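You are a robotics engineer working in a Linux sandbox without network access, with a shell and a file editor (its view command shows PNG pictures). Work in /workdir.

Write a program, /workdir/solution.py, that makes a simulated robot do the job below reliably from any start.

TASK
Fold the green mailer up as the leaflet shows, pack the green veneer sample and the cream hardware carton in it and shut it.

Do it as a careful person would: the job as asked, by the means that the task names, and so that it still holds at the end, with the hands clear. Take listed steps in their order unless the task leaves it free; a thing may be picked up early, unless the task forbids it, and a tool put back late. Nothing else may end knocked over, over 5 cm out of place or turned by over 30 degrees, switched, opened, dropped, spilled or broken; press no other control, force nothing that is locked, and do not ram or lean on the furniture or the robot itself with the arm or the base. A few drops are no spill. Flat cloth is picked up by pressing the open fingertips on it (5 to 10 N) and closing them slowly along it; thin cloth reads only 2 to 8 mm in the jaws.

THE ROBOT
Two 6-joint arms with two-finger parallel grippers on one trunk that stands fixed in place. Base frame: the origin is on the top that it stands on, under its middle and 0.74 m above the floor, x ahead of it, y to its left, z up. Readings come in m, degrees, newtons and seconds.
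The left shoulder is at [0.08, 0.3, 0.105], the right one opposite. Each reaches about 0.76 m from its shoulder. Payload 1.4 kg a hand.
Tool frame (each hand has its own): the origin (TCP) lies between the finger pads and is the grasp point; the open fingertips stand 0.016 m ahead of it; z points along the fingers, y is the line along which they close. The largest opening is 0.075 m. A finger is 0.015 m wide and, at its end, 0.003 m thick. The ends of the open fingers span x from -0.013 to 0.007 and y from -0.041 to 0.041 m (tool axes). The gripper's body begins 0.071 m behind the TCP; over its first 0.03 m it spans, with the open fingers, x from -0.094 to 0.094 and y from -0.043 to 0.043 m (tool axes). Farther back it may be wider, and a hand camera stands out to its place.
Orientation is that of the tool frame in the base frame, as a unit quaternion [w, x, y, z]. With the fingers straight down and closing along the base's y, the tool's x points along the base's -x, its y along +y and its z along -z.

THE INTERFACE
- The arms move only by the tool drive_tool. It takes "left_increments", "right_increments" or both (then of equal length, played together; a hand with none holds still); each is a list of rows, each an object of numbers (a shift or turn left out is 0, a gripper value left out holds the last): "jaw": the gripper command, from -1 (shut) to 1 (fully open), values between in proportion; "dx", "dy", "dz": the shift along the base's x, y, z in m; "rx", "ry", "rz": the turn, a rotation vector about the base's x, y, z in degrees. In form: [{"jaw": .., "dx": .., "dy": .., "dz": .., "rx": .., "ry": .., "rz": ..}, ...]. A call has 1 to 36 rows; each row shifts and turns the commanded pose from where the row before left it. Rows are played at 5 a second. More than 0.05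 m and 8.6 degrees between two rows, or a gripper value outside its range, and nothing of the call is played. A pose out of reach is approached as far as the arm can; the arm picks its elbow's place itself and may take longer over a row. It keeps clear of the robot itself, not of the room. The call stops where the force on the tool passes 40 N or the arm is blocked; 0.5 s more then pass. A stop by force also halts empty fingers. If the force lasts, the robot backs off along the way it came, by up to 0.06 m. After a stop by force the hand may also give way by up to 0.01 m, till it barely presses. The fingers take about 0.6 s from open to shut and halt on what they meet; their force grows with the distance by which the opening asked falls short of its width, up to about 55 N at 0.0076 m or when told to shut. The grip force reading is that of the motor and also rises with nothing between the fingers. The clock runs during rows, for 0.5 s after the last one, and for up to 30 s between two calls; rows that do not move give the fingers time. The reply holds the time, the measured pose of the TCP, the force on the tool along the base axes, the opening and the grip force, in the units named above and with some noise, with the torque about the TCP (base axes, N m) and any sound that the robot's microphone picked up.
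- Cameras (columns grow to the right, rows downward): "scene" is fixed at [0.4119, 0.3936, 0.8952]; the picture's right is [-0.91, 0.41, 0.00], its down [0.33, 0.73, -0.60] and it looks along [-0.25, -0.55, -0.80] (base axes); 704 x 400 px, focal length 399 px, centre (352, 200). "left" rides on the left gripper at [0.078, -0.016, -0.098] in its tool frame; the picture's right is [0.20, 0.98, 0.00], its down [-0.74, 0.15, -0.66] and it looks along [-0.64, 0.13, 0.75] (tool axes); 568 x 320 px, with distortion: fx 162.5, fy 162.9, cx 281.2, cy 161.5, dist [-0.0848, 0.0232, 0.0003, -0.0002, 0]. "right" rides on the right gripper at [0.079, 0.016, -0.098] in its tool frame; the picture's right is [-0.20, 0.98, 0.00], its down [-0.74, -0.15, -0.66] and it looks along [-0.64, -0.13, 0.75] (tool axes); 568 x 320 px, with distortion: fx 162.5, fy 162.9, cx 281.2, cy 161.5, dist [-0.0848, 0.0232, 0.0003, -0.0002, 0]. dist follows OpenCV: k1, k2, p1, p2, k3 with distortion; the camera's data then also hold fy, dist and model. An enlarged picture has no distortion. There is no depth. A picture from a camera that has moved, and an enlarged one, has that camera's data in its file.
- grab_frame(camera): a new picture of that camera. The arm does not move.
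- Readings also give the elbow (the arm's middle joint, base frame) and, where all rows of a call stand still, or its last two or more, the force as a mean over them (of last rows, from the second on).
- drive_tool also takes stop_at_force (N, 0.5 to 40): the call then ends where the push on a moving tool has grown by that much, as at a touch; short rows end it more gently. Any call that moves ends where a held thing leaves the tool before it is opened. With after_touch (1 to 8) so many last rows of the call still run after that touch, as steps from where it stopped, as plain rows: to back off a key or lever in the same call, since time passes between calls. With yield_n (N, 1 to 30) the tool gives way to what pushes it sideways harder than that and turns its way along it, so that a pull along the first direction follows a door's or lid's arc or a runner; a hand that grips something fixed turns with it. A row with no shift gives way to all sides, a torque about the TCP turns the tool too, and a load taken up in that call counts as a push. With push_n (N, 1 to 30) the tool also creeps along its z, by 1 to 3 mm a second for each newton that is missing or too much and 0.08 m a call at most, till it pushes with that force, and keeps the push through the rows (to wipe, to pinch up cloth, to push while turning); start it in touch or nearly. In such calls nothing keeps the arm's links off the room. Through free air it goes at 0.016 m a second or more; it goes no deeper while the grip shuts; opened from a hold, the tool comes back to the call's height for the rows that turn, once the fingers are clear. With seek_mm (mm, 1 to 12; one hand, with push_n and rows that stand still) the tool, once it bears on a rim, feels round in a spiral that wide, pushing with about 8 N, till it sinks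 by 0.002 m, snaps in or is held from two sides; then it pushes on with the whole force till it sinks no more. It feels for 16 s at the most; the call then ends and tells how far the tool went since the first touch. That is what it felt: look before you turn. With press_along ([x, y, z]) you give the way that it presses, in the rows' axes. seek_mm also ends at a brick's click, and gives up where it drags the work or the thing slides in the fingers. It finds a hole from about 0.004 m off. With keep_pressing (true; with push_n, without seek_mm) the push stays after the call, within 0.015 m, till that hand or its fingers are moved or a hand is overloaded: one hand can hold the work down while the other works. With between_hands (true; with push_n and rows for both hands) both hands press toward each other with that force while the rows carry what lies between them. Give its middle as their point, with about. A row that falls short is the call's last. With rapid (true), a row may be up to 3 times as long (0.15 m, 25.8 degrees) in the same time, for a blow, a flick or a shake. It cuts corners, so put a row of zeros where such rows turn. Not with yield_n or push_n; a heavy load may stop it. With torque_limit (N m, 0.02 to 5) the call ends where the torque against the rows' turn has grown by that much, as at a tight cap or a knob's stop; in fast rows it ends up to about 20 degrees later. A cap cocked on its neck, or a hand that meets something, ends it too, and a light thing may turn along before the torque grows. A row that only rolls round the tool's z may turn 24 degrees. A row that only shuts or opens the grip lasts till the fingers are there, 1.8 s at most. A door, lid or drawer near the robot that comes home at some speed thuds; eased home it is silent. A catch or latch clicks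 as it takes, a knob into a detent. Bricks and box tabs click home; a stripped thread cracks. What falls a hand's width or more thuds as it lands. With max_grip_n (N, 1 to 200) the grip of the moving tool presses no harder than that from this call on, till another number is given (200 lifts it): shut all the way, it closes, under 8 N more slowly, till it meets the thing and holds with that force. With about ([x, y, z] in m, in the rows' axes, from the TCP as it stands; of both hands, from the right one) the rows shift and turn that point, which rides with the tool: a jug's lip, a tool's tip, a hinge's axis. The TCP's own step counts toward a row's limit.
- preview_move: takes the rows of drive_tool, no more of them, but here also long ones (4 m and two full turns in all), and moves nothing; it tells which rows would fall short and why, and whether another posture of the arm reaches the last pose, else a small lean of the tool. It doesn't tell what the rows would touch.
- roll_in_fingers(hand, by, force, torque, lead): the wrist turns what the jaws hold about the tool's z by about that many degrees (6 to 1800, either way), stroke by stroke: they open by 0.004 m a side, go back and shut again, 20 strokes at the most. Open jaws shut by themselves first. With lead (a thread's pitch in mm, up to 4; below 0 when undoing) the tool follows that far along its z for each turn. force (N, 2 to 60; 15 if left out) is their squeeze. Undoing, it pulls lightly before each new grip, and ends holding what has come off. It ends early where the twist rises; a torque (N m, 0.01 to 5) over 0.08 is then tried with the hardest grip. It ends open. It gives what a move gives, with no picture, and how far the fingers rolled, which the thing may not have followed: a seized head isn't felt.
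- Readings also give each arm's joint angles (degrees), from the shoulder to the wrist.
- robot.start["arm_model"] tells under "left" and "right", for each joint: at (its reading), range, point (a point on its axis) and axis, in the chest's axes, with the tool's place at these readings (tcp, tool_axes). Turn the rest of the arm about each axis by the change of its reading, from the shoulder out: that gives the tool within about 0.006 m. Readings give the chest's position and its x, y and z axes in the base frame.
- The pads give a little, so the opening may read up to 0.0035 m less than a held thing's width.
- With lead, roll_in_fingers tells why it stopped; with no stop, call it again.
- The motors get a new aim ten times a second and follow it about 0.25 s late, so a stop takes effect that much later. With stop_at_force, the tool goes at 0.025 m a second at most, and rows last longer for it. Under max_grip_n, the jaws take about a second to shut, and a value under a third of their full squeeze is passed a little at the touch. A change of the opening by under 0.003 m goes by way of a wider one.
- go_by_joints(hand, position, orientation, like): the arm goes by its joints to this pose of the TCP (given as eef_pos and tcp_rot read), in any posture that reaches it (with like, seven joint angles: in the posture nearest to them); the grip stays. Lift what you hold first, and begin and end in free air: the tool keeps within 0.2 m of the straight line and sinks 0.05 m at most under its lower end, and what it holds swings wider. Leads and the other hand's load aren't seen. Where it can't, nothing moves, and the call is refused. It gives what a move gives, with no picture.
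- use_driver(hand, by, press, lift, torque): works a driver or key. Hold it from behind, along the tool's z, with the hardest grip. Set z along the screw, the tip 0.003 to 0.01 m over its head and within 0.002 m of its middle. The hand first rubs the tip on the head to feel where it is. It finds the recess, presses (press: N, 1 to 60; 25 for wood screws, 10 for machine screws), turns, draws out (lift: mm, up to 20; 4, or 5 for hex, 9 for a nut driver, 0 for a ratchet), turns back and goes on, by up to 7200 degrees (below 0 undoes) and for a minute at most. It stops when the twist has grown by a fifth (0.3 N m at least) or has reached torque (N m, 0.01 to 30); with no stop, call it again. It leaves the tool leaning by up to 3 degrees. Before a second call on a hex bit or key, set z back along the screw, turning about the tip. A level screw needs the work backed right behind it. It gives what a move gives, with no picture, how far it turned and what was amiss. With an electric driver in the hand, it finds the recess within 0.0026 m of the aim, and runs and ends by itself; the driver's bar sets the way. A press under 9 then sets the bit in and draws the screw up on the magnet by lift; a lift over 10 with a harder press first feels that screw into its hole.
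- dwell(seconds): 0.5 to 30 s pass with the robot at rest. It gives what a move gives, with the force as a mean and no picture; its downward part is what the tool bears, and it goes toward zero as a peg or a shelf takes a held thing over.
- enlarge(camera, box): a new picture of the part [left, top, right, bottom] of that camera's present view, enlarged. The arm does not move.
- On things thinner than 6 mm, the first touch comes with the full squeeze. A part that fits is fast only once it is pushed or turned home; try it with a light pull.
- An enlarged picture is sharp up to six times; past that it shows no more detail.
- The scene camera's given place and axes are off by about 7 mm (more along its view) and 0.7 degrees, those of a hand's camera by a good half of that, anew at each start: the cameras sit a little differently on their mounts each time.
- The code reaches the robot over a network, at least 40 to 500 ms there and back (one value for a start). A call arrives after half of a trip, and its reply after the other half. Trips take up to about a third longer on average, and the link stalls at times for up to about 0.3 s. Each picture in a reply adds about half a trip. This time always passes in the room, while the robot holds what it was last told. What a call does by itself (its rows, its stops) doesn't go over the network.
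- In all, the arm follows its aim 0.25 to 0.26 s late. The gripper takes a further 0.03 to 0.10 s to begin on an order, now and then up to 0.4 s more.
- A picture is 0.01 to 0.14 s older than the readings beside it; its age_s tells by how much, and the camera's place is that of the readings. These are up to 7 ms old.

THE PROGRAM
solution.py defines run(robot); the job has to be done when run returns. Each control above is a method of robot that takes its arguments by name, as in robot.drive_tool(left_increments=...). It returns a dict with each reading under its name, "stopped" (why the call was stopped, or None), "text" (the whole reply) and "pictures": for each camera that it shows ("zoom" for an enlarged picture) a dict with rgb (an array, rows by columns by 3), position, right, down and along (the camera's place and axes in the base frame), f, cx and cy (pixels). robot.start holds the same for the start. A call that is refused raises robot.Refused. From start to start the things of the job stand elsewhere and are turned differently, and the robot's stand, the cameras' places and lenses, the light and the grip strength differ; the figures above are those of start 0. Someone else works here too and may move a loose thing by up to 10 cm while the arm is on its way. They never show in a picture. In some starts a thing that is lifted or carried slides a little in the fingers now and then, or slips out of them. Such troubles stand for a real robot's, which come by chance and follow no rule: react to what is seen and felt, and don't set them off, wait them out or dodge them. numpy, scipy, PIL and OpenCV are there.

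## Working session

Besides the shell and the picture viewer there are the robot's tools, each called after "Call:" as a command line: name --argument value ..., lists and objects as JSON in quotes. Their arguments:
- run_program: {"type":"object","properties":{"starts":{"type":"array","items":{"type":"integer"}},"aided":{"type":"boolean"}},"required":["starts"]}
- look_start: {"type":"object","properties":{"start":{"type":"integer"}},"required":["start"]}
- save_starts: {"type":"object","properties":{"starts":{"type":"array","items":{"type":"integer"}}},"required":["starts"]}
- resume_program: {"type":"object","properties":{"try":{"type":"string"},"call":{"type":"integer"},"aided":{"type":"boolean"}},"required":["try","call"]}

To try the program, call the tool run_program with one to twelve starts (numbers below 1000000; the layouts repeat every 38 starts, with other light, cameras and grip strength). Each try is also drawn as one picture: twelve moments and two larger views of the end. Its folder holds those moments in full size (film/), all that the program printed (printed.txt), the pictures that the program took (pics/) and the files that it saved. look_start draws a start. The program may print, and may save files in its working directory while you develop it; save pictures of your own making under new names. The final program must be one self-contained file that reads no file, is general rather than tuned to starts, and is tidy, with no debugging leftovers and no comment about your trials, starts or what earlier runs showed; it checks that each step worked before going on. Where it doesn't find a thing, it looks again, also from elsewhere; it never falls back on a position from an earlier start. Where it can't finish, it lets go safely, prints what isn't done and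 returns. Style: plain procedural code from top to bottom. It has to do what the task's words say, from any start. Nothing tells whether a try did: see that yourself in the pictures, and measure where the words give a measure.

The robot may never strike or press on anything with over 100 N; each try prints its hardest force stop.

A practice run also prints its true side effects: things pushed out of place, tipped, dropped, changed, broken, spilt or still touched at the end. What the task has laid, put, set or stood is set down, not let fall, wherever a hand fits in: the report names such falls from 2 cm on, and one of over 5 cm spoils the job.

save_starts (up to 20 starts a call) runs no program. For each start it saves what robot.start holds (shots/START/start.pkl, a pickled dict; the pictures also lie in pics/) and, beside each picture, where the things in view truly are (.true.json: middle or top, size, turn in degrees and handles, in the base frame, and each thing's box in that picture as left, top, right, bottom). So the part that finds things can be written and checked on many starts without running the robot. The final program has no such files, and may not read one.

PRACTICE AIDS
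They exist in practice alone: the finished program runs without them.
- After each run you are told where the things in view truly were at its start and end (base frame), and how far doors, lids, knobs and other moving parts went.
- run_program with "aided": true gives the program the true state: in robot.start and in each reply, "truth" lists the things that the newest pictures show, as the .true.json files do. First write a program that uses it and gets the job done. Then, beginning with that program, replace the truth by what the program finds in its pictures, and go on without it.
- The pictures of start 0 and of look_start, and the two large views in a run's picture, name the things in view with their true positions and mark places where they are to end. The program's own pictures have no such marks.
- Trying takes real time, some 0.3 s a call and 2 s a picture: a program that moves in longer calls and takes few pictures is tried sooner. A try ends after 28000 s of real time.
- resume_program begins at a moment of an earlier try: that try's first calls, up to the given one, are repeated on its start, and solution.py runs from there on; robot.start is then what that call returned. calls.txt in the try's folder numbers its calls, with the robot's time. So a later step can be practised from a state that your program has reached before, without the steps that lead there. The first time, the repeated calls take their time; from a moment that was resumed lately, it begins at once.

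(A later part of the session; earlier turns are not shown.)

Call:
run_program --starts '[3,12,11,25,16,22]' --aided true

```text
start 3: the program ran to its end; ended at 61 s after 33 calls; force stops 0; side effects: none; picture: runs/086_start3/film.png
truly, at the start (base frame, m): green mailer middle [0.244, -0.379, 0.002], turned -10.0 degrees; green veneer sample middle [0.132, 0.093, 0.008], turned -126.0 degrees; green mailer inside top [0.245, -0.375, 0.003], turned -10.0 degrees; cream hardware carton middle [0.575, -0.309, 0.009], turned -67.0 degrees; green mailer front wall middle [0.229, -0.464, 0.002], turned to 0.0 degrees (shut 90.0, open 0.0); green mailer left front ear middle [0.112, -0.442, 0.002], turned to -0.0 degrees (shut 90.0, open 0.0); green mailer right front ear middle [0.348, -0.484, 0.002], turned to -0.0 degrees (shut 90.0, open 0.0); green mailer left outer wall middle [0.117, -0.356, 0.002], turned to -0.0 degrees (shut 90.0, open 0.0); green mailer right outer wall middle [0.371, -0.401, 0.002], turned to -0.0 degrees (shut 90.0, open 0.0); leaflet middle [0.492, -0.003, 0.133], turned -45.0 degrees; green mailer right wall top middle [0.405, -0.407, 0.002], turned to 0.0 degrees (shut 90.0, open 0.0); green mailer left inner wall middle [0.051, -0.345, 0.002], turned to 0.0 degrees (shut 90.0, open 0.0); green mailer right inner wall middle [0.438, -0.413, 0.002], turned to 0.0 degrees (shut 90.0, open 0.0); green mailer back wall middle [0.259, -0.293, 0.002], turned to -0.0 degrees (shut 90.0, open 0.0); green mailer left back ear middle [0.141, -0.274, 0.002], turned to 0.0 degrees (shut 90.0, open 0.0); green mailer right back ear middle [0.377, -0.315, 0.002], turned to 0.0 degrees (shut 90.0, open 0.0)
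truly, at the end (base frame, m): green mailer middle [0.244, -0.379, 0.002], turned -10.0 degrees; green veneer sample middle [0.132, 0.093, 0.008], turned -126.0 degrees; green mailer inside top [0.245, -0.375, 0.003], turned -10.0 degrees; cream hardware carton middle [0.575, -0.309, 0.009], turned -67.0 degrees; green mailer front wall middle [0.229, -0.464, 0.002], turned to 0.0 degrees (shut 90.0, open 0.0); green mailer left front ear middle [0.112, -0.442, 0.002], turned to -0.0 degrees (shut 90.0, open 0.0); green mailer left outer wall middle [0.117, -0.356, 0.002], turned to -0.0 degrees (shut 90.0, open 0.0); green mailer right front ear middle [0.348, -0.484, 0.002], turned to -0.0 degrees (shut 90.0, open 0.0); green mailer back wall middle [0.259, -0.293, 0.002], turned to -0.0 degrees (shut 90.0, open 0.0); green mailer right outer wall middle [0.371, -0.401, 0.002], turned to -0.0 degrees (shut 90.0, open 0.0); green mailer left wall top middle [0.084, -0.351, 0.002], turned to 0.0 degrees (shut 90.0, open 0.0); green mailer left back ear middle [0.141, -0.274, 0.002], turned to 0.0 degrees (shut 90.0, open 0.0); green mailer right wall top middle [0.405, -0.407, 0.002], turned to 0.0 degrees (shut 90.0, open 0.0); green mailer left inner wall middle [0.051, -0.345, 0.002], turned to 0.0 degrees (shut 90.0, open 0.0); green mailer right back ear middle [0.377, -0.315, 0.002], turned to 0.0 degrees (shut 90.0, open 0.0); green mailer right inner wall middle [0.438, -0.413, 0.002], turned to 0.0 degrees (shut 90.0, open 0.0)
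truly, parts that move: green mailer front wall turns from 90 (shut) to 0 (open) degrees: 0 at the start, 0 to 0 on the way, 0 at the end; green mailer left front ear turns from 90 (shut) to 0 (open) degrees: -0 at the start, -0 to -0 on the way, -0 at the end; green mailer right front ear turns from 90 (shut) to 0 (open) degrees: -0 at the start, -0 to -0 on the way, -0 at the end; green mailer left outer wall turns from 90 (shut) to 0 (open) degrees: -0 at the start, -0 to -0 on the way, -0 at the end; green mailer right outer wall turns from 90 (shut) to 0 (open) degrees: -0 at the start, -0 to -0 on the way, -0 at the end; green mailer right wall top turns from 90 (shut) to 0 (open) degrees: 0 at the start, 0 to 0 on the way, 0 at the end; green mailer left inner wall turns from 90 (shut) to 0 (open) degrees: 0 at the start, 0 to 0 on the way, 0 at the end; green mailer right inner wall turns from 90 (shut) to 0 (open) degrees: 0 at the start, 0 to 0 on the way, 0 at the end
Stopped because the left hand does not see the mailer well: the mailer is not folded up or packed or shut.

start 12: the program ran to its end; ended at 503 s after 216 calls; force stops 0; side effects: none; picture: runs/086_start12/film.png
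truly, at the start (base frame, m): green mailer middle [0.296, -0.371, 0.002], turned -30.0 degrees; green veneer sample middle [0.148, 0.008, 0.008], turned 57.0 degrees; green mailer inside top [0.298, -0.368, 0.003], turned -30.0 degrees; cream hardware carton middle [0.579, -0.592, 0.009], turned 75.0 degrees; green mailer front wall middle [0.252, -0.446, 0.002], turned to 0.0 degrees (shut 90.0, open 0.0); green mailer right front ear middle [0.356, -0.506, 0.002], turned to -0.0 degrees (shut 90.0, open 0.0); leaflet middle [0.448, 0.032, 0.133], turned -39.0 degrees; green mailer left front ear middle [0.149, -0.384, 0.002], turned to -0.0 degrees (shut 90.0, open 0.0); green mailer right outer wall middle [0.407, -0.436, 0.002], turned to -0.0 degrees (shut 90.0, open 0.0); green mailer right wall top middle [0.437, -0.454, 0.002], turned to 0.0 degrees (shut 90.0, open 0.0); green mailer right inner wall middle [0.465, -0.47, 0.002], turned to 0.0 degrees (shut 90.0, open 0.0); green mailer left outer wall middle [0.185, -0.306, 0.002], turned to -0.0 degrees (shut 90.0, open 0.0); green mailer left wall top middle [0.156, -0.289, 0.002], turned to 0.0 degrees (shut 90.0, open 0.0); green mailer left inner wall middle [0.127, -0.272, 0.002], turned to 0.0 degrees (shut 90.0, open 0.0); green mailer back wall middle [0.34, -0.296, 0.002], turned to -0.0 degrees (shut 90.0, open 0.0); green mailer right back ear middle [0.443, -0.358, 0.002], turned to 0.0 degrees (shut 90.0, open 0.0)
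truly, at the end (base frame, m): green mailer middle [0.302, -0.325, 0.002], turned -132.0 degrees; green veneer sample middle [0.183, 0.385, 0.008], turned 134.0 degrees; green mailer inside top [0.305, -0.327, 0.003], turned -132.0 degrees; cream hardware carton middle [0.485, -0.615, 0.009], turned 75.0 degrees; green mailer right front ear middle [0.166, -0.364, 0.024], turned to -0.1 degrees (shut 90.0, open 0.0); green mailer right outer wall middle [0.216, -0.421, 0.002], turned to 0.1 degrees (shut 90.0, open 0.0); green mailer right wall top middle [0.194, -0.446, 0.002], turned to -0.0 degrees (shut 90.0, open 0.0); green mailer right back ear middle [0.283, -0.468, 0.016], turned to 0.2 degrees (shut 90.0, open 0.0); green mailer right inner wall middle [0.172, -0.471, 0.002], turned to -0.1 degrees (shut 90.0, open 0.0); green mailer right lid wing middle [0.347, -0.511, 0.06], turned to 0.1 degrees (shut 90.0, open 0.0); green mailer front wall middle [0.245, -0.274, 0.025], turned to 50.5 degrees (shut 90.0, open 0.0); green mailer back wall middle [0.364, -0.38, 0.017], turned to 30.6 degrees (shut 90.0, open 0.0); green mailer lid middle [0.419, -0.429, 0.06], turned to -0.6 degrees (shut 90.0, open 0.0); green mailer tuck flap middle [0.472, -0.476, 0.101], turned to 0.0 degrees (shut 90.0, open 0.0); green mailer left front ear middle [0.325, -0.185, 0.024], turned to -1.4 degrees (shut 90.0, open 0.0); green mailer left lid wing middle [0.49, -0.346, 0.065], turned to 13.2 degrees (shut 90.0, open 0.0)
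truly, parts that move: green mailer front wall turns from 90 (shut) to 0 (open) degrees: 0 at the start, 0 to 87.3 on the way, 50.5 at the end; green mailer right front ear turns from 90 (shut) to 0 (open) degrees: -0 at the start, -0.1 to -0 on the way, -0.1 at the end; green mailer left front ear turns from 90 (shut) to 0 (open) degrees: -0 at the start, -1.4 to -0 on the way, -1.4 at the end; green mailer right outer wall turns from 90 (shut) to 0 (open) degrees: -0 at the start, -0 to 1.5 on the way, 0.1 at the end; green mailer right wall top turns from 90 (shut) to 0 (open) degrees: 0 at the start, -0.1 to 0 on the way, -0 at the end; green mailer right inner wall turns from 90 (shut) to 0 (open) degrees: 0 at the start, -0.1 to 0 on the way, -0.1 at the end; green mailer left outer wall turns from 90 (shut) to 0 (open) degrees: -0 at the start, -0 to 0.5 on the way, 0.2 at the end; green mailer left wall top turns from 90 (shut) to 0 (open) degrees: 0 at the start, -0.1 to 0 on the way, -0.1 at the end
Overfold back wall: a move was cut short.
Overfold back wall: a move was cut short.
Overfold back wall: a move was cut short.
Overfold back wall: a move was cut short.
Overfold back wall: a move was cut short.
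Stopped because the back panel is not folded: the mailer is not folded up or packed or shut.

start 11: the program ran to its end; ended at 1164 s after 478 calls; force stops 0; side effects: none; picture: runs/086_start11/film.png
truly, at the start (base frame, m): green mailer middle [0.249, -0.355, 0.002], turned -47.0 degrees; green veneer sample middle [0.239, 0.107, 0.008], turned 3.0 degrees; green mailer inside top [0.252, -0.353, 0.003], turned -47.0 degrees; cream hardware carton middle [0.571, -0.411, 0.009], turned 75.0 degrees; green mailer right front ear middle [0.267, -0.502, 0.002], turned to -0.0 degrees (shut 90.0, open 0.0); green mailer front wall middle [0.185, -0.414, 0.002], turned to 0.0 degrees (shut 90.0, open 0.0); green mailer right wall top middle [0.359, -0.475, 0.002], turned to 0.0 degrees (shut 90.0, open 0.0); green mailer right outer wall middle [0.336, -0.45, 0.002], turned to -0.0 degrees (shut 90.0, open 0.0); green mailer right inner wall middle [0.382, -0.499, 0.002], turned to 0.0 degrees (shut 90.0, open 0.0); green mailer left front ear middle [0.105, -0.326, 0.002], turned to -0.0 degrees (shut 90.0, open 0.0); green mailer right back ear middle [0.393, -0.385, 0.002], turned to 0.0 degrees (shut 90.0, open 0.0); green mailer back wall middle [0.313, -0.296, 0.002], turned to -0.0 degrees (shut 90.0, open 0.0); green mailer left outer wall middle [0.161, -0.261, 0.002], turned to -0.0 degrees (shut 90.0, open 0.0); green mailer left wall top middle [0.138, -0.236, 0.002], turned to 0.0 degrees (shut 90.0, open 0.0); green mailer right lid wing middle [0.45, -0.318, 0.002], turned to 0.0 degrees (shut 90.0, open 0.0); green mailer left lid wing middle [0.301, -0.158, 0.002], turned to 0.0 degrees (shut 90.0, open 0.0)
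truly, at the end (base frame, m): green mailer inside top [0.274, -0.105, 0.003], turned -105.0 degrees; green mailer left wall top middle [0.294, -0.012, 0.063], turned to 85.8 degrees (shut 90.0, open 0.0); green mailer left front ear middle [0.263, -0.004, 0.031], turned to 89.5 degrees (shut 90.0, open 0.0); green mailer left outer wall middle [0.295, -0.008, 0.032], turned to 89.6 degrees (shut 90.0, open 0.0); green mailer left inner wall middle [0.293, -0.015, 0.033], turned to 93.5 degrees (shut 90.0, open 0.0); green mailer right wall top middle [0.246, -0.196, 0.063], turned to 88.3 degrees (shut 90.0, open 0.0); green mailer right outer wall middle [0.245, -0.199, 0.032], turned to 89.6 degrees (shut 90.0, open 0.0); green mailer right inner wall middle [0.247, -0.192, 0.033], turned to 91.0 degrees (shut 90.0, open 0.0); green mailer right lid wing middle [0.249, -0.187, 0.038], turned to 91.7 degrees (shut 90.0, open 0.0); green mailer front wall middle [0.215, -0.089, 0.032], turned to 89.2 degrees (shut 90.0, open 0.0); green mailer tuck flap middle [0.218, -0.09, 0.031], turned to 88.3 degrees (shut 90.0, open 0.0); green mailer lid middle [0.271, -0.104, 0.06], turned to 91.3 degrees (shut 90.0, open 0.0); green mailer back wall middle [0.324, -0.118, 0.032], turned to 91.1 degrees (shut 90.0, open 0.0)
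truly, parts that move: green mailer right front ear turns from 90 (shut) to 0 (open) degrees: -0 at the start, -0.1 to 102.6 on the way, 89.5 at the end; green mailer front wall turns from 90 (shut) to 0 (open) degrees: 0 at the start, 0 to 91.2 on the way, 89.2 at the end; green mailer right wall top turns from 90 (shut) to 0 (open) degrees: 0 at the start, -0.1 to 98.3 on the way, 88.3 at the end; green mailer right outer wall turns from 90 (shut) to 0 (open) degrees: -0 at the start, -0.1 to 91.4 on the way, 89.6 at the end; green mailer right inner wall turns from 90 (shut) to 0 (open) degrees: 0 at the start, -0.1 to 105.6 on the way, 91 at the end; green mailer left front ear turns from 90 (shut) to 0 (open) degrees: -0 at the start, -0.1 to 89.6 on the way, 89.5 at the end; green mailer right back ear turns from 90 (shut) to 0 (open) degrees: 0 at the start, 0 to 94.6 on the way, 89.5 at the end; green mailer back wall turns from 90 (shut) to 0 (open) degrees: -0 at the start, -0.2 to 91.3 on the way, 91.1 at the end
The mailer is folded, packed and shut.

start 25: the program ran to its end; ended at 570 s after 243 calls; force stops 1, the hardest at 40 N; side effects: none; picture: runs/086_start25/film.png
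truly, at the start (base frame, m): green mailer middle [0.24, 0.27, 0.002], turned -146.0 degrees; green veneer sample middle [0.583, 0.35, 0.008], turned -120.0 degrees; green mailer inside top [0.242, 0.266, 0.003], turned -146.0 degrees; cream hardware carton middle [0.071, -0.1, 0.009], turned 74.0 degrees; green mailer left front ear middle [0.292, 0.407, 0.002], turned to -0.0 degrees (shut 90.0, open 0.0); leaflet middle [0.47, -0.04, 0.133], turned -135.0 degrees; green mailer front wall middle [0.192, 0.342, 0.002], turned to 0.0 degrees (shut 90.0, open 0.0); green mailer left wall top middle [0.376, 0.36, 0.002], turned to -0.0 degrees (shut 90.0, open 0.0); green mailer left outer wall middle [0.347, 0.341, 0.002], turned to -0.0 degrees (shut 90.0, open 0.0); green mailer left inner wall middle [0.403, 0.378, 0.002], turned to -0.0 degrees (shut 90.0, open 0.0); green mailer tuck flap middle [0.38, 0.058, 0.002], turned to -0.0 degrees (shut 90.0, open 0.0); green mailer right lid wing middle [0.244, 0.065, 0.002], turned to 0.0 degrees (shut 90.0, open 0.0); green mailer right front ear middle [0.093, 0.275, 0.002], turned to -0.0 degrees (shut 90.0, open 0.0); green mailer left back ear middle [0.387, 0.264, 0.002], turned to 0.0 degrees (shut 90.0, open 0.0); green mailer lid middle [0.335, 0.126, 0.002], turned to 0.0 degrees (shut 90.0, open 0.0); green mailer right back ear middle [0.187, 0.132, 0.002], turned to -0.0 degrees (shut 90.0, open 0.0)
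truly, at the end (base frame, m): green mailer middle [0.341, 0.322, 0.002], turned -47.0 degrees; green veneer sample middle [0.648, 0.247, 0.008], turned -179.0 degrees; green mailer inside top [0.344, 0.325, 0.003], turned -47.0 degrees; cream hardware carton middle [0.071, -0.1, 0.009], turned 74.0 degrees; green mailer right front ear middle [0.367, 0.183, 0.023], turned to -1.5 degrees (shut 90.0, open 0.0); green mailer right outer wall middle [0.429, 0.228, 0.002], turned to 0.2 degrees (shut 90.0, open 0.0); green mailer front wall middle [0.285, 0.271, 0.024], turned to 49.1 degrees (shut 90.0, open 0.0); green mailer left lid wing middle [0.376, 0.504, 0.073], turned to 0.3 degrees (shut 90.0, open 0.0); green mailer right wall top middle [0.452, 0.203, 0.002], turned to -0.1 degrees (shut 90.0, open 0.0); green mailer right back ear middle [0.481, 0.288, 0.019], turned to 0.3 degrees (shut 90.0, open 0.0); green mailer back wall middle [0.4, 0.377, 0.02], turned to 37.4 degrees (shut 90.0, open 0.0); green mailer right inner wall middle [0.474, 0.178, 0.002], turned to -0.0 degrees (shut 90.0, open 0.0); green mailer tuck flap middle [0.497, 0.467, 0.122], turned to -0.1 degrees (shut 90.0, open 0.0); green mailer lid middle [0.45, 0.423, 0.072], turned to 0.4 degrees (shut 90.0, open 0.0); green mailer left back ear middle [0.318, 0.464, 0.019], turned to 0.3 degrees (shut 90.0, open 0.0); green mailer left front ear middle [0.204, 0.359, 0.024], turned to -0.1 degrees (shut 90.0, open 0.0)
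truly, parts that move: green mailer left front ear turns from 90 (shut) to 0 (open) degrees: -0 at the start, -0.1 to 0.1 on the way, -0.1 at the end; green mailer front wall turns from 90 (shut) to 0 (open) degrees: 0 at the start, 0 to 86.7 on the way, 49.1 at the end; green mailer left wall top turns from 90 (shut) to 0 (open) degrees: -0 at the start, -0 to 0.1 on the way, 0.1 at the end; green mailer left outer wall turns from 90 (shut) to 0 (open) degrees: -0 at the start, -0 to 1.9 on the way, 0.1 at the end; green mailer left inner wall turns from 90 (shut) to 0 (open) degrees: -0 at the start, -0 to 0.1 on the way, 0.1 at the end; green mailer tuck flap turns from 90 (shut) to 0 (open) degrees: -0 at the start, -0.1 to -0 on the way, -0.1 at the end; green mailer right lid wing turns from 90 (shut) to 0 (open) degrees: 0 at the start, 0 to 26.2 on the way, 12.3 at the end; green mailer right front ear turns from 90 (shut) to 0 (open) degrees: -0 at the start, -2.3 to -0 on the way, -1.5 at the end
Put aside: the veneer sample is not in the jaws.
Put aside: a move was cut short.
Overfold back wall: a move was cut short.
Overfold back wall: a move was cut short.
Overfold back wall: a move was cut short.
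Overfold back wall: a move was cut short.
Overfold back wall: a move was cut short.

start 16: the program ran to its end; ended at 1588 s after 676 calls; force stops 0; side effects: none; picture: runs/086_start16/film.png
truly, at the start (base frame, m): green mailer middle [0.222, -0.151, 0.002], turned 102.0 degrees; green veneer sample middle [0.04, -0.478, 0.008], turned 167.0 degrees; green mailer inside top [0.218, -0.152, 0.003], turned 102.0 degrees; cream hardware carton middle [0.016, 0.163, 0.009], turned -76.0 degrees; green mailer left front ear middle [0.33, -0.251, 0.002], turned to -0.0 degrees (shut 90.0, open 0.0); green mailer left inner wall middle [0.262, -0.343, 0.002], turned to 0.0 degrees (shut 90.0, open 0.0); green mailer left wall top middle [0.255, -0.311, 0.002], turned to 0.0 degrees (shut 90.0, open 0.0); green mailer left outer wall middle [0.248, -0.278, 0.002], turned to -0.0 degrees (shut 90.0, open 0.0); green mailer front wall middle [0.307, -0.134, 0.002], turned to 0.0 degrees (shut 90.0, open 0.0); green mailer left back ear middle [0.163, -0.286, 0.002], turned to 0.0 degrees (shut 90.0, open 0.0); green mailer back wall middle [0.137, -0.169, 0.002], turned to -0.0 degrees (shut 90.0, open 0.0); green mailer right front ear middle [0.281, -0.017, 0.002], turned to -0.0 degrees (shut 90.0, open 0.0); green mailer right inner wall middle [0.182, 0.041, 0.002], turned to 0.0 degrees (shut 90.0, open 0.0); green mailer left lid wing middle [0.075, -0.294, 0.002], turned to 0.0 degrees (shut 90.0, open 0.0); green mailer right outer wall middle [0.196, -0.025, 0.002], turned to -0.0 degrees (shut 90.0, open 0.0); green mailer right wall top middle [0.189, 0.008, 0.002], turned to 0.0 degrees (shut 90.0, open 0.0)
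truly, at the end (base frame, m): green mailer middle [0.261, -0.047, 0.002], turned -108.0 degrees; green veneer sample middle [0.017, -0.541, 0.008], turned 180.0 degrees; green mailer inside top [0.264, -0.048, 0.003], turned -108.0 degrees; green mailer left wall top middle [0.29, 0.043, 0.063], turned to 82.2 degrees (shut 90.0, open 0.0); green mailer left lid wing middle [0.352, 0.038, 0.118], turned to 13.3 degrees (shut 90.0, open 0.0); green mailer left outer wall middle [0.291, 0.047, 0.032], turned to 89.6 degrees (shut 90.0, open 0.0); leaflet middle [-0.198, -0.151, 0.133], turned 89.0 degrees; green mailer left back ear middle [0.322, 0.033, 0.033], turned to 89.5 degrees (shut 90.0, open 0.0); green mailer right front ear middle [0.2, -0.128, 0.032], turned to 89.5 degrees (shut 90.0, open 0.0); green mailer right outer wall middle [0.23, -0.141, 0.032], turned to 89.5 degrees (shut 90.0, open 0.0)
truly, parts that move: green mailer left front ear turns from 90 (shut) to 0 (open) degrees: -0 at the start, -0.2 to 93.1 on the way, 89.5 at the end; green mailer left inner wall turns from 90 (shut) to 0 (open) degrees: 0 at the start, 0 to 108 on the way, 97 at the end; green mailer left wall top turns from 90 (shut) to 0 (open) degrees: 0 at the start, 0 to 98.4 on the way, 82.2 at the end; green mailer left outer wall turns from 90 (shut) to 0 (open) degrees: -0 at the start, -0.4 to 90.7 on the way, 89.6 at the end; green mailer front wall turns from 90 (shut) to 0 (open) degrees: 0 at the start, 0 to 90.5 on the way, 87.7 at the end; green mailer left back ear turns from 90 (shut) to 0 (open) degrees: 0 at the start, 0 to 94.1 on the way, 89.5 at the end; green mailer back wall turns from 90 (shut) to 0 (open) degrees: -0 at the start, -0.6 to 86.4 on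 the way, 85.6 at the end; green mailer right front ear turns from 90 (shut) to 0 (open) degrees: -0 at the start, -0 to 89.5 on the way, 89.5 at the end
Put aside: the load has slipped out of the jaws.
Roll first wall: a move was cut short.
Put in: the mailer does not look as expected.
Put in: a move was cut short.
Put in: a move was cut short.
Put in: the veneer sample is not to be found.
Put in: a move was cut short.

start 22: the program ran to its end; ended at 1174 s after 489 calls; force stops 0; side effects: none; picture: runs/086_start22/film.png
truly, at the start (base frame, m): green mailer middle [0.233, -0.297, 0.002], turned 90.0 degrees; green veneer sample middle [0.051, -0.54, 0.008], turned 70.0 degrees; green mailer inside top [0.229, -0.297, 0.003], turned 90.0 degrees; cream hardware carton middle [0.19, 0.076, 0.009], turned 3.0 degrees; green mailer front wall middle [0.32, -0.296, 0.002], turned to 0.0 degrees (shut 90.0, open 0.0); green mailer left front ear middle [0.319, -0.416, 0.002], turned to -0.0 degrees (shut 90.0, open 0.0); green mailer right front ear middle [0.319, -0.177, 0.002], turned to -0.0 degrees (shut 90.0, open 0.0); green mailer left outer wall middle [0.234, -0.426, 0.002], turned to -0.0 degrees (shut 90.0, open 0.0); green mailer right outer wall middle [0.233, -0.168, 0.002], turned to -0.0 degrees (shut 90.0, open 0.0); green mailer left wall top middle [0.234, -0.459, 0.002], turned to 0.0 degrees (shut 90.0, open 0.0); green mailer right wall top middle [0.233, -0.134, 0.002], turned to 0.0 degrees (shut 90.0, open 0.0); green mailer back wall middle [0.146, -0.297, 0.002], turned to -0.0 degrees (shut 90.0, open 0.0); green mailer left inner wall middle [0.234, -0.493, 0.002], turned to 0.0 degrees (shut 90.0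, open 0.0); green mailer right inner wall middle [0.233, -0.1, 0.002], turned to 0.0 degrees (shut 90.0, open 0.0); green mailer left back ear middle [0.148, -0.417, 0.002], turned to 0.0 degrees (shut 90.0, open 0.0); green mailer right back ear middle [0.147, -0.177, 0.002], turned to 0.0 degrees (shut 90.0, open 0.0)
truly, at the end (base frame, m): green mailer middle [0.232, 0.028, 0.002], turned -104.0 degrees; green mailer left wall top middle [0.256, 0.121, 0.062], turned to 91.5 degrees (shut 90.0, open 0.0); green mailer left outer wall middle [0.257, 0.124, 0.032], turned to 89.6 degrees (shut 90.0, open 0.0); green mailer left inner wall middle [0.255, 0.117, 0.032], turned to 87.9 degrees (shut 90.0, open 0.0); green mailer left lid wing middle [0.255, 0.112, 0.038], turned to 91.2 degrees (shut 90.0, open 0.0); green mailer right wall top middle [0.209, -0.064, 0.062], turned to 92.5 degrees (shut 90.0, open 0.0); green mailer right outer wall middle [0.208, -0.067, 0.032], turned to 89.6 degrees (shut 90.0, open 0.0); green mailer front wall middle [0.177, 0.043, 0.032], turned to 89.1 degrees (shut 90.0, open 0.0); green mailer tuck flap middle [0.18, 0.042, 0.031], turned to 88.3 degrees (shut 90.0, open 0.0); green mailer lid middle [0.233, 0.028, 0.06], turned to 91.3 degrees (shut 90.0, open 0.0); green mailer right inner wall middle [0.21, -0.06, 0.032], turned to 86.8 degrees (shut 90.0, open 0.0); green mailer right lid wing middle [0.212, -0.055, 0.038], turned to 92.1 degrees (shut 90.0, open 0.0); green mailer back wall middle [0.287, 0.014, 0.032], turned to 91.1 degrees (shut 90.0, open 0.0)
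truly, parts that move: green mailer front wall turns from 90 (shut) to 0 (open) degrees: 0 at the start, 0 to 91.2 on the way, 89.1 at the end; green mailer left front ear turns from 90 (shut) to 0 (open) degrees: -0 at the start, -0.1 to 106.2 on the way, 89.5 at the end; green mailer right front ear turns from 90 (shut) to 0 (open) degrees: -0 at the start, -0.2 to 89.5 on the way, 89.5 at the end; green mailer left outer wall turns from 90 (shut) to 0 (open) degrees: -0 at the start, -0 to 91.8 on the way, 89.6 at the end; green mailer right outer wall turns from 90 (shut) to 0 (open) degrees: -0 at the start, -0 to 89.9 on the way, 89.6 at the end; green mailer left wall top turns from 90 (shut) to 0 (open) degrees: 0 at the start, -0.1 to 98.5 on the way, 91.5 at the end; green mailer right wall top turns from 90 (shut) to 0 (open) degrees: 0 at the start, -0.2 to 94.9 on the way, 92.5 at the end; green mailer back wall turns from 90 (shut) to 0 (open) degrees: -0 at the start, -0.1 to 91.3 on the way, 91.1 at the end
Raise front wall: a move was cut short.
The mailer is folded, packed and shut.
```

```bash
cd /workdir && wc -l src/* && ./lt 86 3 | tail -30
```

```text
   186 src/1_arm.py
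   146 src/2_box.py
   238 src/3_move.py
   230 src/4_see.py
   153 src/4b_find.py
   265 src/5_folds.py
   130 src/6_plan.py
   242 src/7_look.py
   392 src/8_steps.py
   145 src/8b_items.py
   114 src/9_run.py
  2241 total
3: E#26 THE LEFT HAND DOES NOT SEE THE MAILER W END#33 t61 real70 F0 B
```

```bash
cd /workdir && cat src/9_run*
```

```text
# ---------------------------------------------------------------- the job

def free_hands():
    """Let go of everything and draw both hands back; the hand that holds the mailer first lays it down."""
    stand_still()
    holder = STATE['hold'] and opening(STATE['hold'][0]) > 0.0008 and STATE['hold'][0]
    for hand in sorted(SIDE, key=lambda hand: hand == holder):
        try:
            if hand == holder:
                STATE['way'][hand]['width'] = 0
                release()
            elif arm_room(hand, joints(hand), opening(hand), STATE['box']) < 0.02:
                let_go(hand)
        except Trouble:
            let_go(hand)
    STATE['hold'] = None
    for hand in SIDE:
        settle(hand)


def attempt(action, *arguments, **options):
    """Do something; where it goes wrong, free the hands. Tells whether it ran through."""
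    try:
        action(*arguments, **options)
        return True
    except (Trouble, STATE['robot'].Refused) as trouble:
        print('%s: %s.' % (action.__name__.replace('_', ' ').capitalize(), trouble))
        free_hands()
        return False


def try_step(action, name, *unsure):
    """Try the action and look at its outcome; after a mishap, find the mailer anew. Tells whether the action ran through."""
    done = attempt(action, name)
    if not (done and attempt(look, *unsure, hand=STATE['worker'])):
        hand = nearer_hand(box_pose())
        if not attempt(look, *unsure, 'front', 'back', hand=hand):
            rest(hand)
            look(*unsure, 'front', 'back', hand=OTHER[hand])
    return done


def fold(action, name, least=None, tries=5):
    """Repeat the action till the named panel is seen to stand at the least angle or more, or else till it is felt to be folded."""
    while STATE['box'][name] < least if least else name not in STATE['folded']:
        if not tries:
            raise Trouble('the %s panel is not folded' % name)
        tries -= 1
        try_step(action, name, name, *['tuck'] * (name == 'lid'))


def pack(name):
    """Put the item in till it is seen to lie in the mailer."""
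    for _ in range(6):
        try_step(put_in, name)
        top = CARD + sum(ITEMS[item][2] for item in STATE['packed'] + [name])
        if name not in STATE['items'] and any(lies_in_mailer(name, STATE['worker'], top) for _ in range(2)):
            return STATE['packed'].append(name)
    raise Trouble('the %s is not packed' % name)


def do_job():
    find_mailer()
    for name in ITEMS:
        attempt(locate, name)
    items, STATE['items'] = STATE['items'], {}
    track, STATE['items'] = np.linspace(box_pose(), back_wall_place()[3], 9), items
    for name in ITEMS:
        any(attempt(put_aside, name, track) for _ in range(4))
    fold(raise_front_wall, 'front', 56, 18)
    any(try_step(lay_between_arms, 'front', 'front') for _ in range(3))
    STATE['places'].append(box_pose())
    for hand in SIDE:
        rest(OTHER[hand])
        attempt(calibrate, hand, 4)
    fold(raise_back_wall, 'back', 20)
    fold(overfold_back_wall, 'back', 51)
    first, second = '+-' if STATE['worker'] == 'right' else '-+'
    for name in ('front ear' + first, 'back ear' + first, 'front ear' + second, 'back ear' + second):
        fold(fold_ear, name, 45)
    for tag in in_order(flap_job, second):
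        fold(raise_flap, 'outer' + tag, 40)
    first, second = in_order(first_wall_job, STATE['bent wings'])
    fold(roll_first_wall, 'outer' + first)
    if second in STATE['bent wings']:
        any(try_step(straighten_wing, 'wing' + second) for _ in range(3))
    fold(roll_second_wall, 'outer' + second)
    for tag in (second, first):
        try_step(seat_wall, 'outer' + tag)
    for name in ITEMS:
        pack(name)
    for tag in (first, second):
        fold(fold_wing, 'wing' + tag)
    fold(lay_lid, 'lid', 38)
    fold(shut_lid, 'lid', 80)
    for hand in SIDE:
        rest(hand)


def run(robot):
    STATE.update(robot=robot, reading=robot.start, error=dict.fromkeys(SIDE, ERROR_GUESS), command={}, way={}, mount={}, rest={},
                 items={}, load={}, sightings=[], folded=[], packed=[], clicks=0, hold=None, worker=None, chance=np.random.default_rng(0))
    STATE.update({'last seen': {}, 'bent wings': set()})
    try:
        stand_still()
        do_job()
        print('The mailer is folded, packed and shut.')
    except (Trouble, robot.Refused) as trouble:
        undone = ['folded up'] * (len(STATE['folded']) < 2) + ['packed'] * (len(STATE['packed']) < 2) + ['shut']
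        print('Stopped because %s: the mailer is not %s.' % (trouble, ' or '.join(undone)))
        with suppress(Trouble, robot.Refused):
            free_hands()
            for hand in SIDE:
                rest(hand)
```

```bash
cd /workdir && cat src/7_look*; ./lt 86 3 0-33
```

```text
# ---------------------------------------------------------------- looking

def choose_rest(hand):
    """A posture with the hand high and out of the way."""
    q = lattice((-40, -25, -10, 15, -60), (-30, -15, -50, 0), (105, 85), [75], [90], [0])
    STATE['rest'][hand] = q[np.minimum(arm_room(hand, q, OPEN), 0.03).argmax()]


def rest(hand):
    """Take the hand out of the way; where the other hand bars its way and holds nothing, that one goes first."""
    if abs(STATE['command'][hand] - STATE['rest'][hand]).max() > 3:
        barred = not STATE['hold'] and not route(hand, STATE['rest'][hand], OPEN)
        for arm in [OTHER[hand]] * barred + [hand]:
            travel(arm, way_at(arm, STATE['rest'][arm]))


def viewpoints(hand, target, farthest=0.45, steepest=60):
    """Some postures in free air from which the hand's camera sees the target past the fingers."""
    distance, heading, tilt, roll, aside = STATE['chance'].uniform([farthest / 2 + 0.01, 0, 0, 0, -30], [farthest, 360, steepest, 360, 30], (6000, 5)).T
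    sight = rot(Z, heading) @ rot(Y, tilt) @ rot(Z, roll) @ tool_axes(-Z, X)
    R = sight @ rot(X, aside) @ rot(Y, 14)
    q = true_inverse(hand, target - distance[:, None] * sight[:, :, 2] - R @ STATE['mount'][hand][0], R)
    q = q[joint_room(q) > 8][:600]
    gaps = arm_gaps(hand, q, OPEN, STATE['box'], arm_balls(OTHER[hand], joints(OTHER[hand]), OPEN))
    return q[(gaps > np.clip(gaps.max(0, initial=0) - 0.005, 0.005, 0.025)).all(1)][:80]


def imagined(hand, q):
    """The hand's camera as it would be in the posture."""
    balls = np.vstack([POST, arm_balls(hand, q, OPEN), arm_balls(OTHER[hand], joints(OTHER[hand]), OPEN)])
    return hand_camera(dict(STATE['camera'][hand], q=q, robot=balls))


def insight(cam, free):
    """How much a picture from the camera would tell about the free values."""
    frames = panel_frames(STATE['box'])
    outline = outline_in_view(frames, cam)
    J = np.hstack(edge_motion(frames, cam, list(free), *outline)) * np.r_[list(free.values()), cam['sigma']] / slack(cam, outline[1])[:, None]
    return -np.log(np.diag(np.linalg.inv(0.05 * J.T @ J + np.eye(J.shape[1])))[:len(free)] + 0.002).sum()


def go_to_best(hand, q, scores):
    for i in np.argsort(scores)[::-1][:6]:
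        if route(hand, q[i], OPEN):
            return travel(hand, way_at(hand, q[i]))
    raise Trouble('the %s hand finds no place to look from' % hand)


def mailer_views(hand):
    return viewpoints(hand, put(np.array([[0, 0.01, 0.05 * sin(STATE['box']['back'])]]), box_pose())[0])


def close_up():
    """The scene camera's enlarged picture of the mailer, in a list that is empty where it is out of view."""
    cam = dict(STATE['camera']['scene'], p=STATE['scene'][0], R=STATE['scene'][1])
    uv, size = project(cam, rim_points(panel_frames(STATE['box']))), cam['rgb'].shape[1::-1]
    low, high = np.clip([uv.min(0) - 22, uv.max(0) + 22], 0, size).astype(int).tolist()
    if min(np.subtract(high, low)) < 30:
        return []
    return [view_of('scene', STATE['robot'].enlarge(camera='scene', box=low + high)['pictures']['zoom'])]


def measure(cams, unsure=()):
    """Fit the mailer to the pictures; the unsure panels may stand at any angle. Gives how well the pictures agree."""
    free = dict({name: 8 if name in unsure else 2 for name in NAMES[1:] if abs(STATE['box'][name]) > 3 or name in unsure + ('lid',)},
                x=0.006, y=0.006, yaw=2.5)
    before, best = STATE['box'], -1
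    for names, far in ((unsure, False), (unsure + POSE, False), (unsure + POSE, True), (tuple(free), False)):
        box, fitted, _ = fit_box(match_green(before, cams, names, far), cams, free, (10, 6, 4, 3, 3))
        if agreement(fitted) > best:
            STATE['box'], best = box, agreement(fitted)
        if best > 0.7 and names != unsure:
            break
    return best


def look(*unsure, hand=None):
    """Measure the mailer with a free hand's camera; where the picture does not agree, look again from elsewhere."""
    hand = OTHER[STATE['hold'][0]] if STATE['hold'] else hand or nearer_hand(box_pose())
    free, cams, before = dict(dict.fromkeys(unsure, 15), x=0.006, y=0.006, yaw=2.5), [], STATE['box']
    for enough in (0.68, 0.62, 0.5):
        q = mailer_views(hand)
        away = abs(q - STATE['command'][hand]).max(1, initial=0)
        merits = [insight(imagined(hand, posture), free) for posture in q] + np.minimum(away, 90) / (15 if cams else -60)
        with suppress(Trouble):
            go_to_best(hand, q, merits)
        cams = [snap(hand)] + cams + close_up() * (not cams)
        STATE['box'] = before
        share = measure(cams, unsure)
        if share > enough:
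            return
        if share < 0.4:
            STATE['box'] = before
    raise Trouble('the mailer does not look as expected')


def mailer_moved(hand):
    """Take a quick look from where the hand is: has somebody moved the mailer?"""
    before, pose = STATE['box'], box_pose()
    share = measure([snap(hand)] + close_up())
    moved = share > 0.5 and (abs(wrapped(box_pose() - pose)) > [0.012, 0.012, 6]).any()
    STATE['box'] = lying_at(box_pose() if moved else pose, before)
    if share < 0.3:
        raise Trouble('the mailer is not where it was')
    return moved


def nearer_hand(place):
    return 'left' if place[1] > 0 else 'right'


def fit_sighting(cam):
    """The mailer, the camera and its doubt, fitted to a picture from a wrist that may be several degrees off; or None."""
    for pitch, lean in ((0, 0), (6, 0), (-6, 0), (0, 5), (0, -5), (6, 5), (6, -5), (-6, 5), (-6, -5)):
        trial = hand_camera(dict(cam, q=cam['q'] + [0, 0, 0, pitch, lean, 0], sigma=[0.01] * 3 + [4] * 3))
        box = match_green(STATE['box'], [trial], POSE)
        box, (fitted,), doubt = fit_box(box, [trial], dict(front=4 if box['front'] > 3 else 0.1, back=0.1))
        if agreement([fitted]) > 0.6:
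            return box, fitted, doubt[2:, 2:]
    return None


def calibrate(hand, count):
    """Look at the mailer from several postures, to find it and the arm's errors."""
    enough = len(STATE['sightings']) + count
    for _ in range(count + 4):
        used = [cam['q'] for cam, *_ in STATE['sightings'] if cam['name'] == hand]
        q = mailer_views(hand)
        sight = np.array([len(outline_in_view(panel_frames(STATE['box']), imagined(hand, posture))[0]) for posture in q])
        novelty = np.min([np.linalg.norm((q - old) * [1, 1, 1, 1, 1, 0.5], axis=1) for old in used + [joints(hand)]], 0)
        with suppress(Trouble):
            go_to_best(hand, q, sight * novelty ** bool(used))
        cam = snap(hand)
        sighting = fit_sighting(cam)
        if sighting:
            box, fitted, doubt = sighting
            R, t = panel_frames(box)['base']
            STATE['sightings'].append((cam, len(STATE['places']) - 1, (fitted['p'] - t) @ R, R.T @ fitted['R'], doubt))
            STATE['places'] = list(solve_errors(STATE['sightings'], STATE['places']))
            STATE['box'] = lying_at(STATE['places'][-1], box)
        if len(STATE['sightings']) == enough:
            return
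    raise Trouble('the %s hand does not see the mailer well' % hand)


def find_mailer():
    """Find the blank and the leaflet, then set the arms' and the scene camera's errors right."""
    STATE['camera'] = {name: view_of(name, picture) for name, picture in STATE['robot'].start['pictures'].items()}
    blanks, leaflets = [], []
    for turn in range(2):
        cam = snap('scene') if turn else STATE['camera']['scene']
        blanks.append(find_blank(cam))
        seen, score = max(blanks, key=lambda found: found[1])
        leaflets.append(find_leaflet(cam, seen))
        STATE.update(box=lying_at(seen, FLAT), leaflet=max(leaflets, key=lambda found: found[1])[0], places=[seen])
        STATE['table'] = find_table([cam, STATE['camera']['scene']])
        for hand in SIDE:
            choose_rest(hand)
            rest(hand)
    if score < 0.25:
        raise Trouble('the mailer is not in view')
    close = close_up()
    for hand in (nearer_hand(seen), OTHER[nearer_hand(seen)]):
        calibrate(hand, 5)
        rest(hand)
    R, t = panel_frames(match_green(lying_at(seen, FLAT), close, POSE))['base']
    turn = rot(Z, STATE['box']['yaw']) @ R.T
    p = box_pose() * [1, 1, 0] + turn @ (cam['p'] - t)
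    fitted = fit_box(STATE['box'], [dict(close[0], p=p, R=turn @ cam['R'], pivot=p, sigma=[0.007] * 3 + [0.7] * 3)], {})[1][0]
    STATE['scene'] = fitted['p'], fitted['R']
    cams = [dict(view, p=fitted['p'], R=fitted['R']) for view in (cam, STATE['camera']['scene'])]
    STATE['leaflet'] = max((find_leaflet(view, box_pose()) for view in cams), key=lambda found: found[1])[0]
    STATE['table'] = find_table(cams + [hand_camera(view) for view, *_ in STATE['sightings']])


def in_sight(cam, points):
    """Which points on the table the camera sees well."""
    uv, ray = project(cam, points), points - cam['p']
    sharp = cam['fx'] * -ray[:, 2] / (ray * ray).sum(1) > 220
    within = (ray @ cam['R'][:, 2] > 0.05) & (uv > 12).all(1) & (uv < np.subtract(cam['rgb'].shape[1::-1], 12)).all(1)
    return sharp & within & ~hidden_by(cam['robot'], cam['p'], points) & (panel_hits(panel_frames(STATE['box']), cam['p'], points) > 1).all(0)


def well_in_sight(cam, points):
    """Which points the camera sees along with what lies round them."""
    around = points[:, None] + 0.035 * np.array([0 * X, X, Y, -X, -Y])
    return in_sight(cam, around.reshape(-1, 3)).reshape(-1, 5).all(1)


def locate(name, hand=None):
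    """Look for the item, first where it was last seen, till two pictures agree on where it lies."""
    release()
    spots = lattice(np.arange(-0.3, 0.8, 0.02), np.arange(-0.9, 0.9, 0.02), [0.016])
    reach = np.min([np.linalg.norm(spots - foot_of(arm), axis=1) for arm in SIDE], 0)
    spots = spots[(on_table(spots) > -0.05) & (leaflet_distance(spots) > 0.01) & (reach < 0.76) & (reach > 0.08)
                  & (card_distance(panel_frames(STATE['box']), spots) > 0.015)]
    for other in set(STATE['items']) - {name}:
        spots = spots[np.linalg.norm(spots[:, :2] - STATE['items'][other][:2], axis=1) > 0.06]
    unseen = spots[(on_table(spots) > 0) & (seen_from('leaflet', spots)[1] < 0.05)]
    guess = STATE['items'].get(name, STATE['last seen'].get(name))
    near = box_pose() + rot(Z, STATE['leaflet'][2]) @ [0.38 if name == 'hardware carton' else -0.38, 0.06, 0] if guess is None else guess
    for _ in range(20):
        if guess is None and not len(unseen):
            break
        target = unseen[np.linalg.norm(unseen[:, :2] - near[:2], axis=1).argmin()] if guess is None else guess * [1, 1, 0]
        eye = hand if hand and guess is not None else nearer_hand(target)
        q = viewpoints(eye, target) if guess is None else viewpoints(eye, target, 0.33, 55)
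        if guess is None:
            wanted = unseen[np.argsort(np.linalg.norm(unseen - target, axis=1))[:300:2]]
            unseen = unseen[np.linalg.norm(unseen - target, axis=1) > 0.03]
        else:
            wanted = put(lattice(np.linspace(-0.06, 0.06, 7), np.linspace(-0.03, 0.03, 5), [0.016]), guess)
        try:
            go_to_best(eye, q, [well_in_sight(imagined(eye, posture), wanted).sum() for posture in q])
        except Trouble:
            guess = None
            continue
        cam = snap(eye)
        unseen = unseen[~well_in_sight(cam, unseen)]
        found = find_item(cam, name, spots[in_sight(cam, spots)])
        if found is not None and guess is not None and np.hypot(*(found - guess)[:2]) < 0.012 and abs(sin(found[2] - guess[2])) < 0.15:
            STATE['items'][name] = STATE['last seen'][name] = np.r_[found[:2], found[2] + 180 * round((guess[2] - found[2]) / 180)]
            return
        guess = found
    raise Trouble('the %s is not to be found' % name)


def lies_in_mailer(name, hand, top):
    """Look into the mailer: does it show the veneer's pattern or the carton's cream at that height?"""
    points = put(lattice(np.linspace(-0.035, 0.035, 24), np.linspace(-0.015, 0.015, 8), [top]), box_pose())
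    q = viewpoints(hand, points.mean(0), 0.36, 50)
    go_to_best(hand, q, [in_sight(imagined(hand, posture), points).sum() - abs(posture - joints(hand)).max() / 7 for posture in q])
    cam = snap(hand)
    red, green, blue = np.moveaxis(np.log(cam['rgb'] + 15), -1, 0)
    if name == 'veneer sample':
        like = abs(cv2.GaussianBlur(green, (0, 0), 1) - cv2.GaussianBlur(green, (0, 0), 3)) > 0.02
    else:
        like = (green - red < 0.06) & (red - blue > 0.035)
    seen = sample(like.astype(np.float32), project(cam, points[None]))[0, in_sight(cam, points)]
    return seen.sum() > 0.35 * len(seen)


cal#16 r 5 off [-2.9 -1.3 -0]; TROUBLE#26 the left hand does not see the mailer well calibrate; state; .30 le568 l[1 0 -3]F[0 0 -3]w75; END#33 t61 real70 F0 B-0 L-0 T-0 o+-0 t+0 i+0 fe+-0 be+0 w+0 o--0 t-0 i-0 fe--0 be-0 w-0; cpu11 go_by 6:5 drive 10:27 grab_ 15:22 enlar 2:2
```

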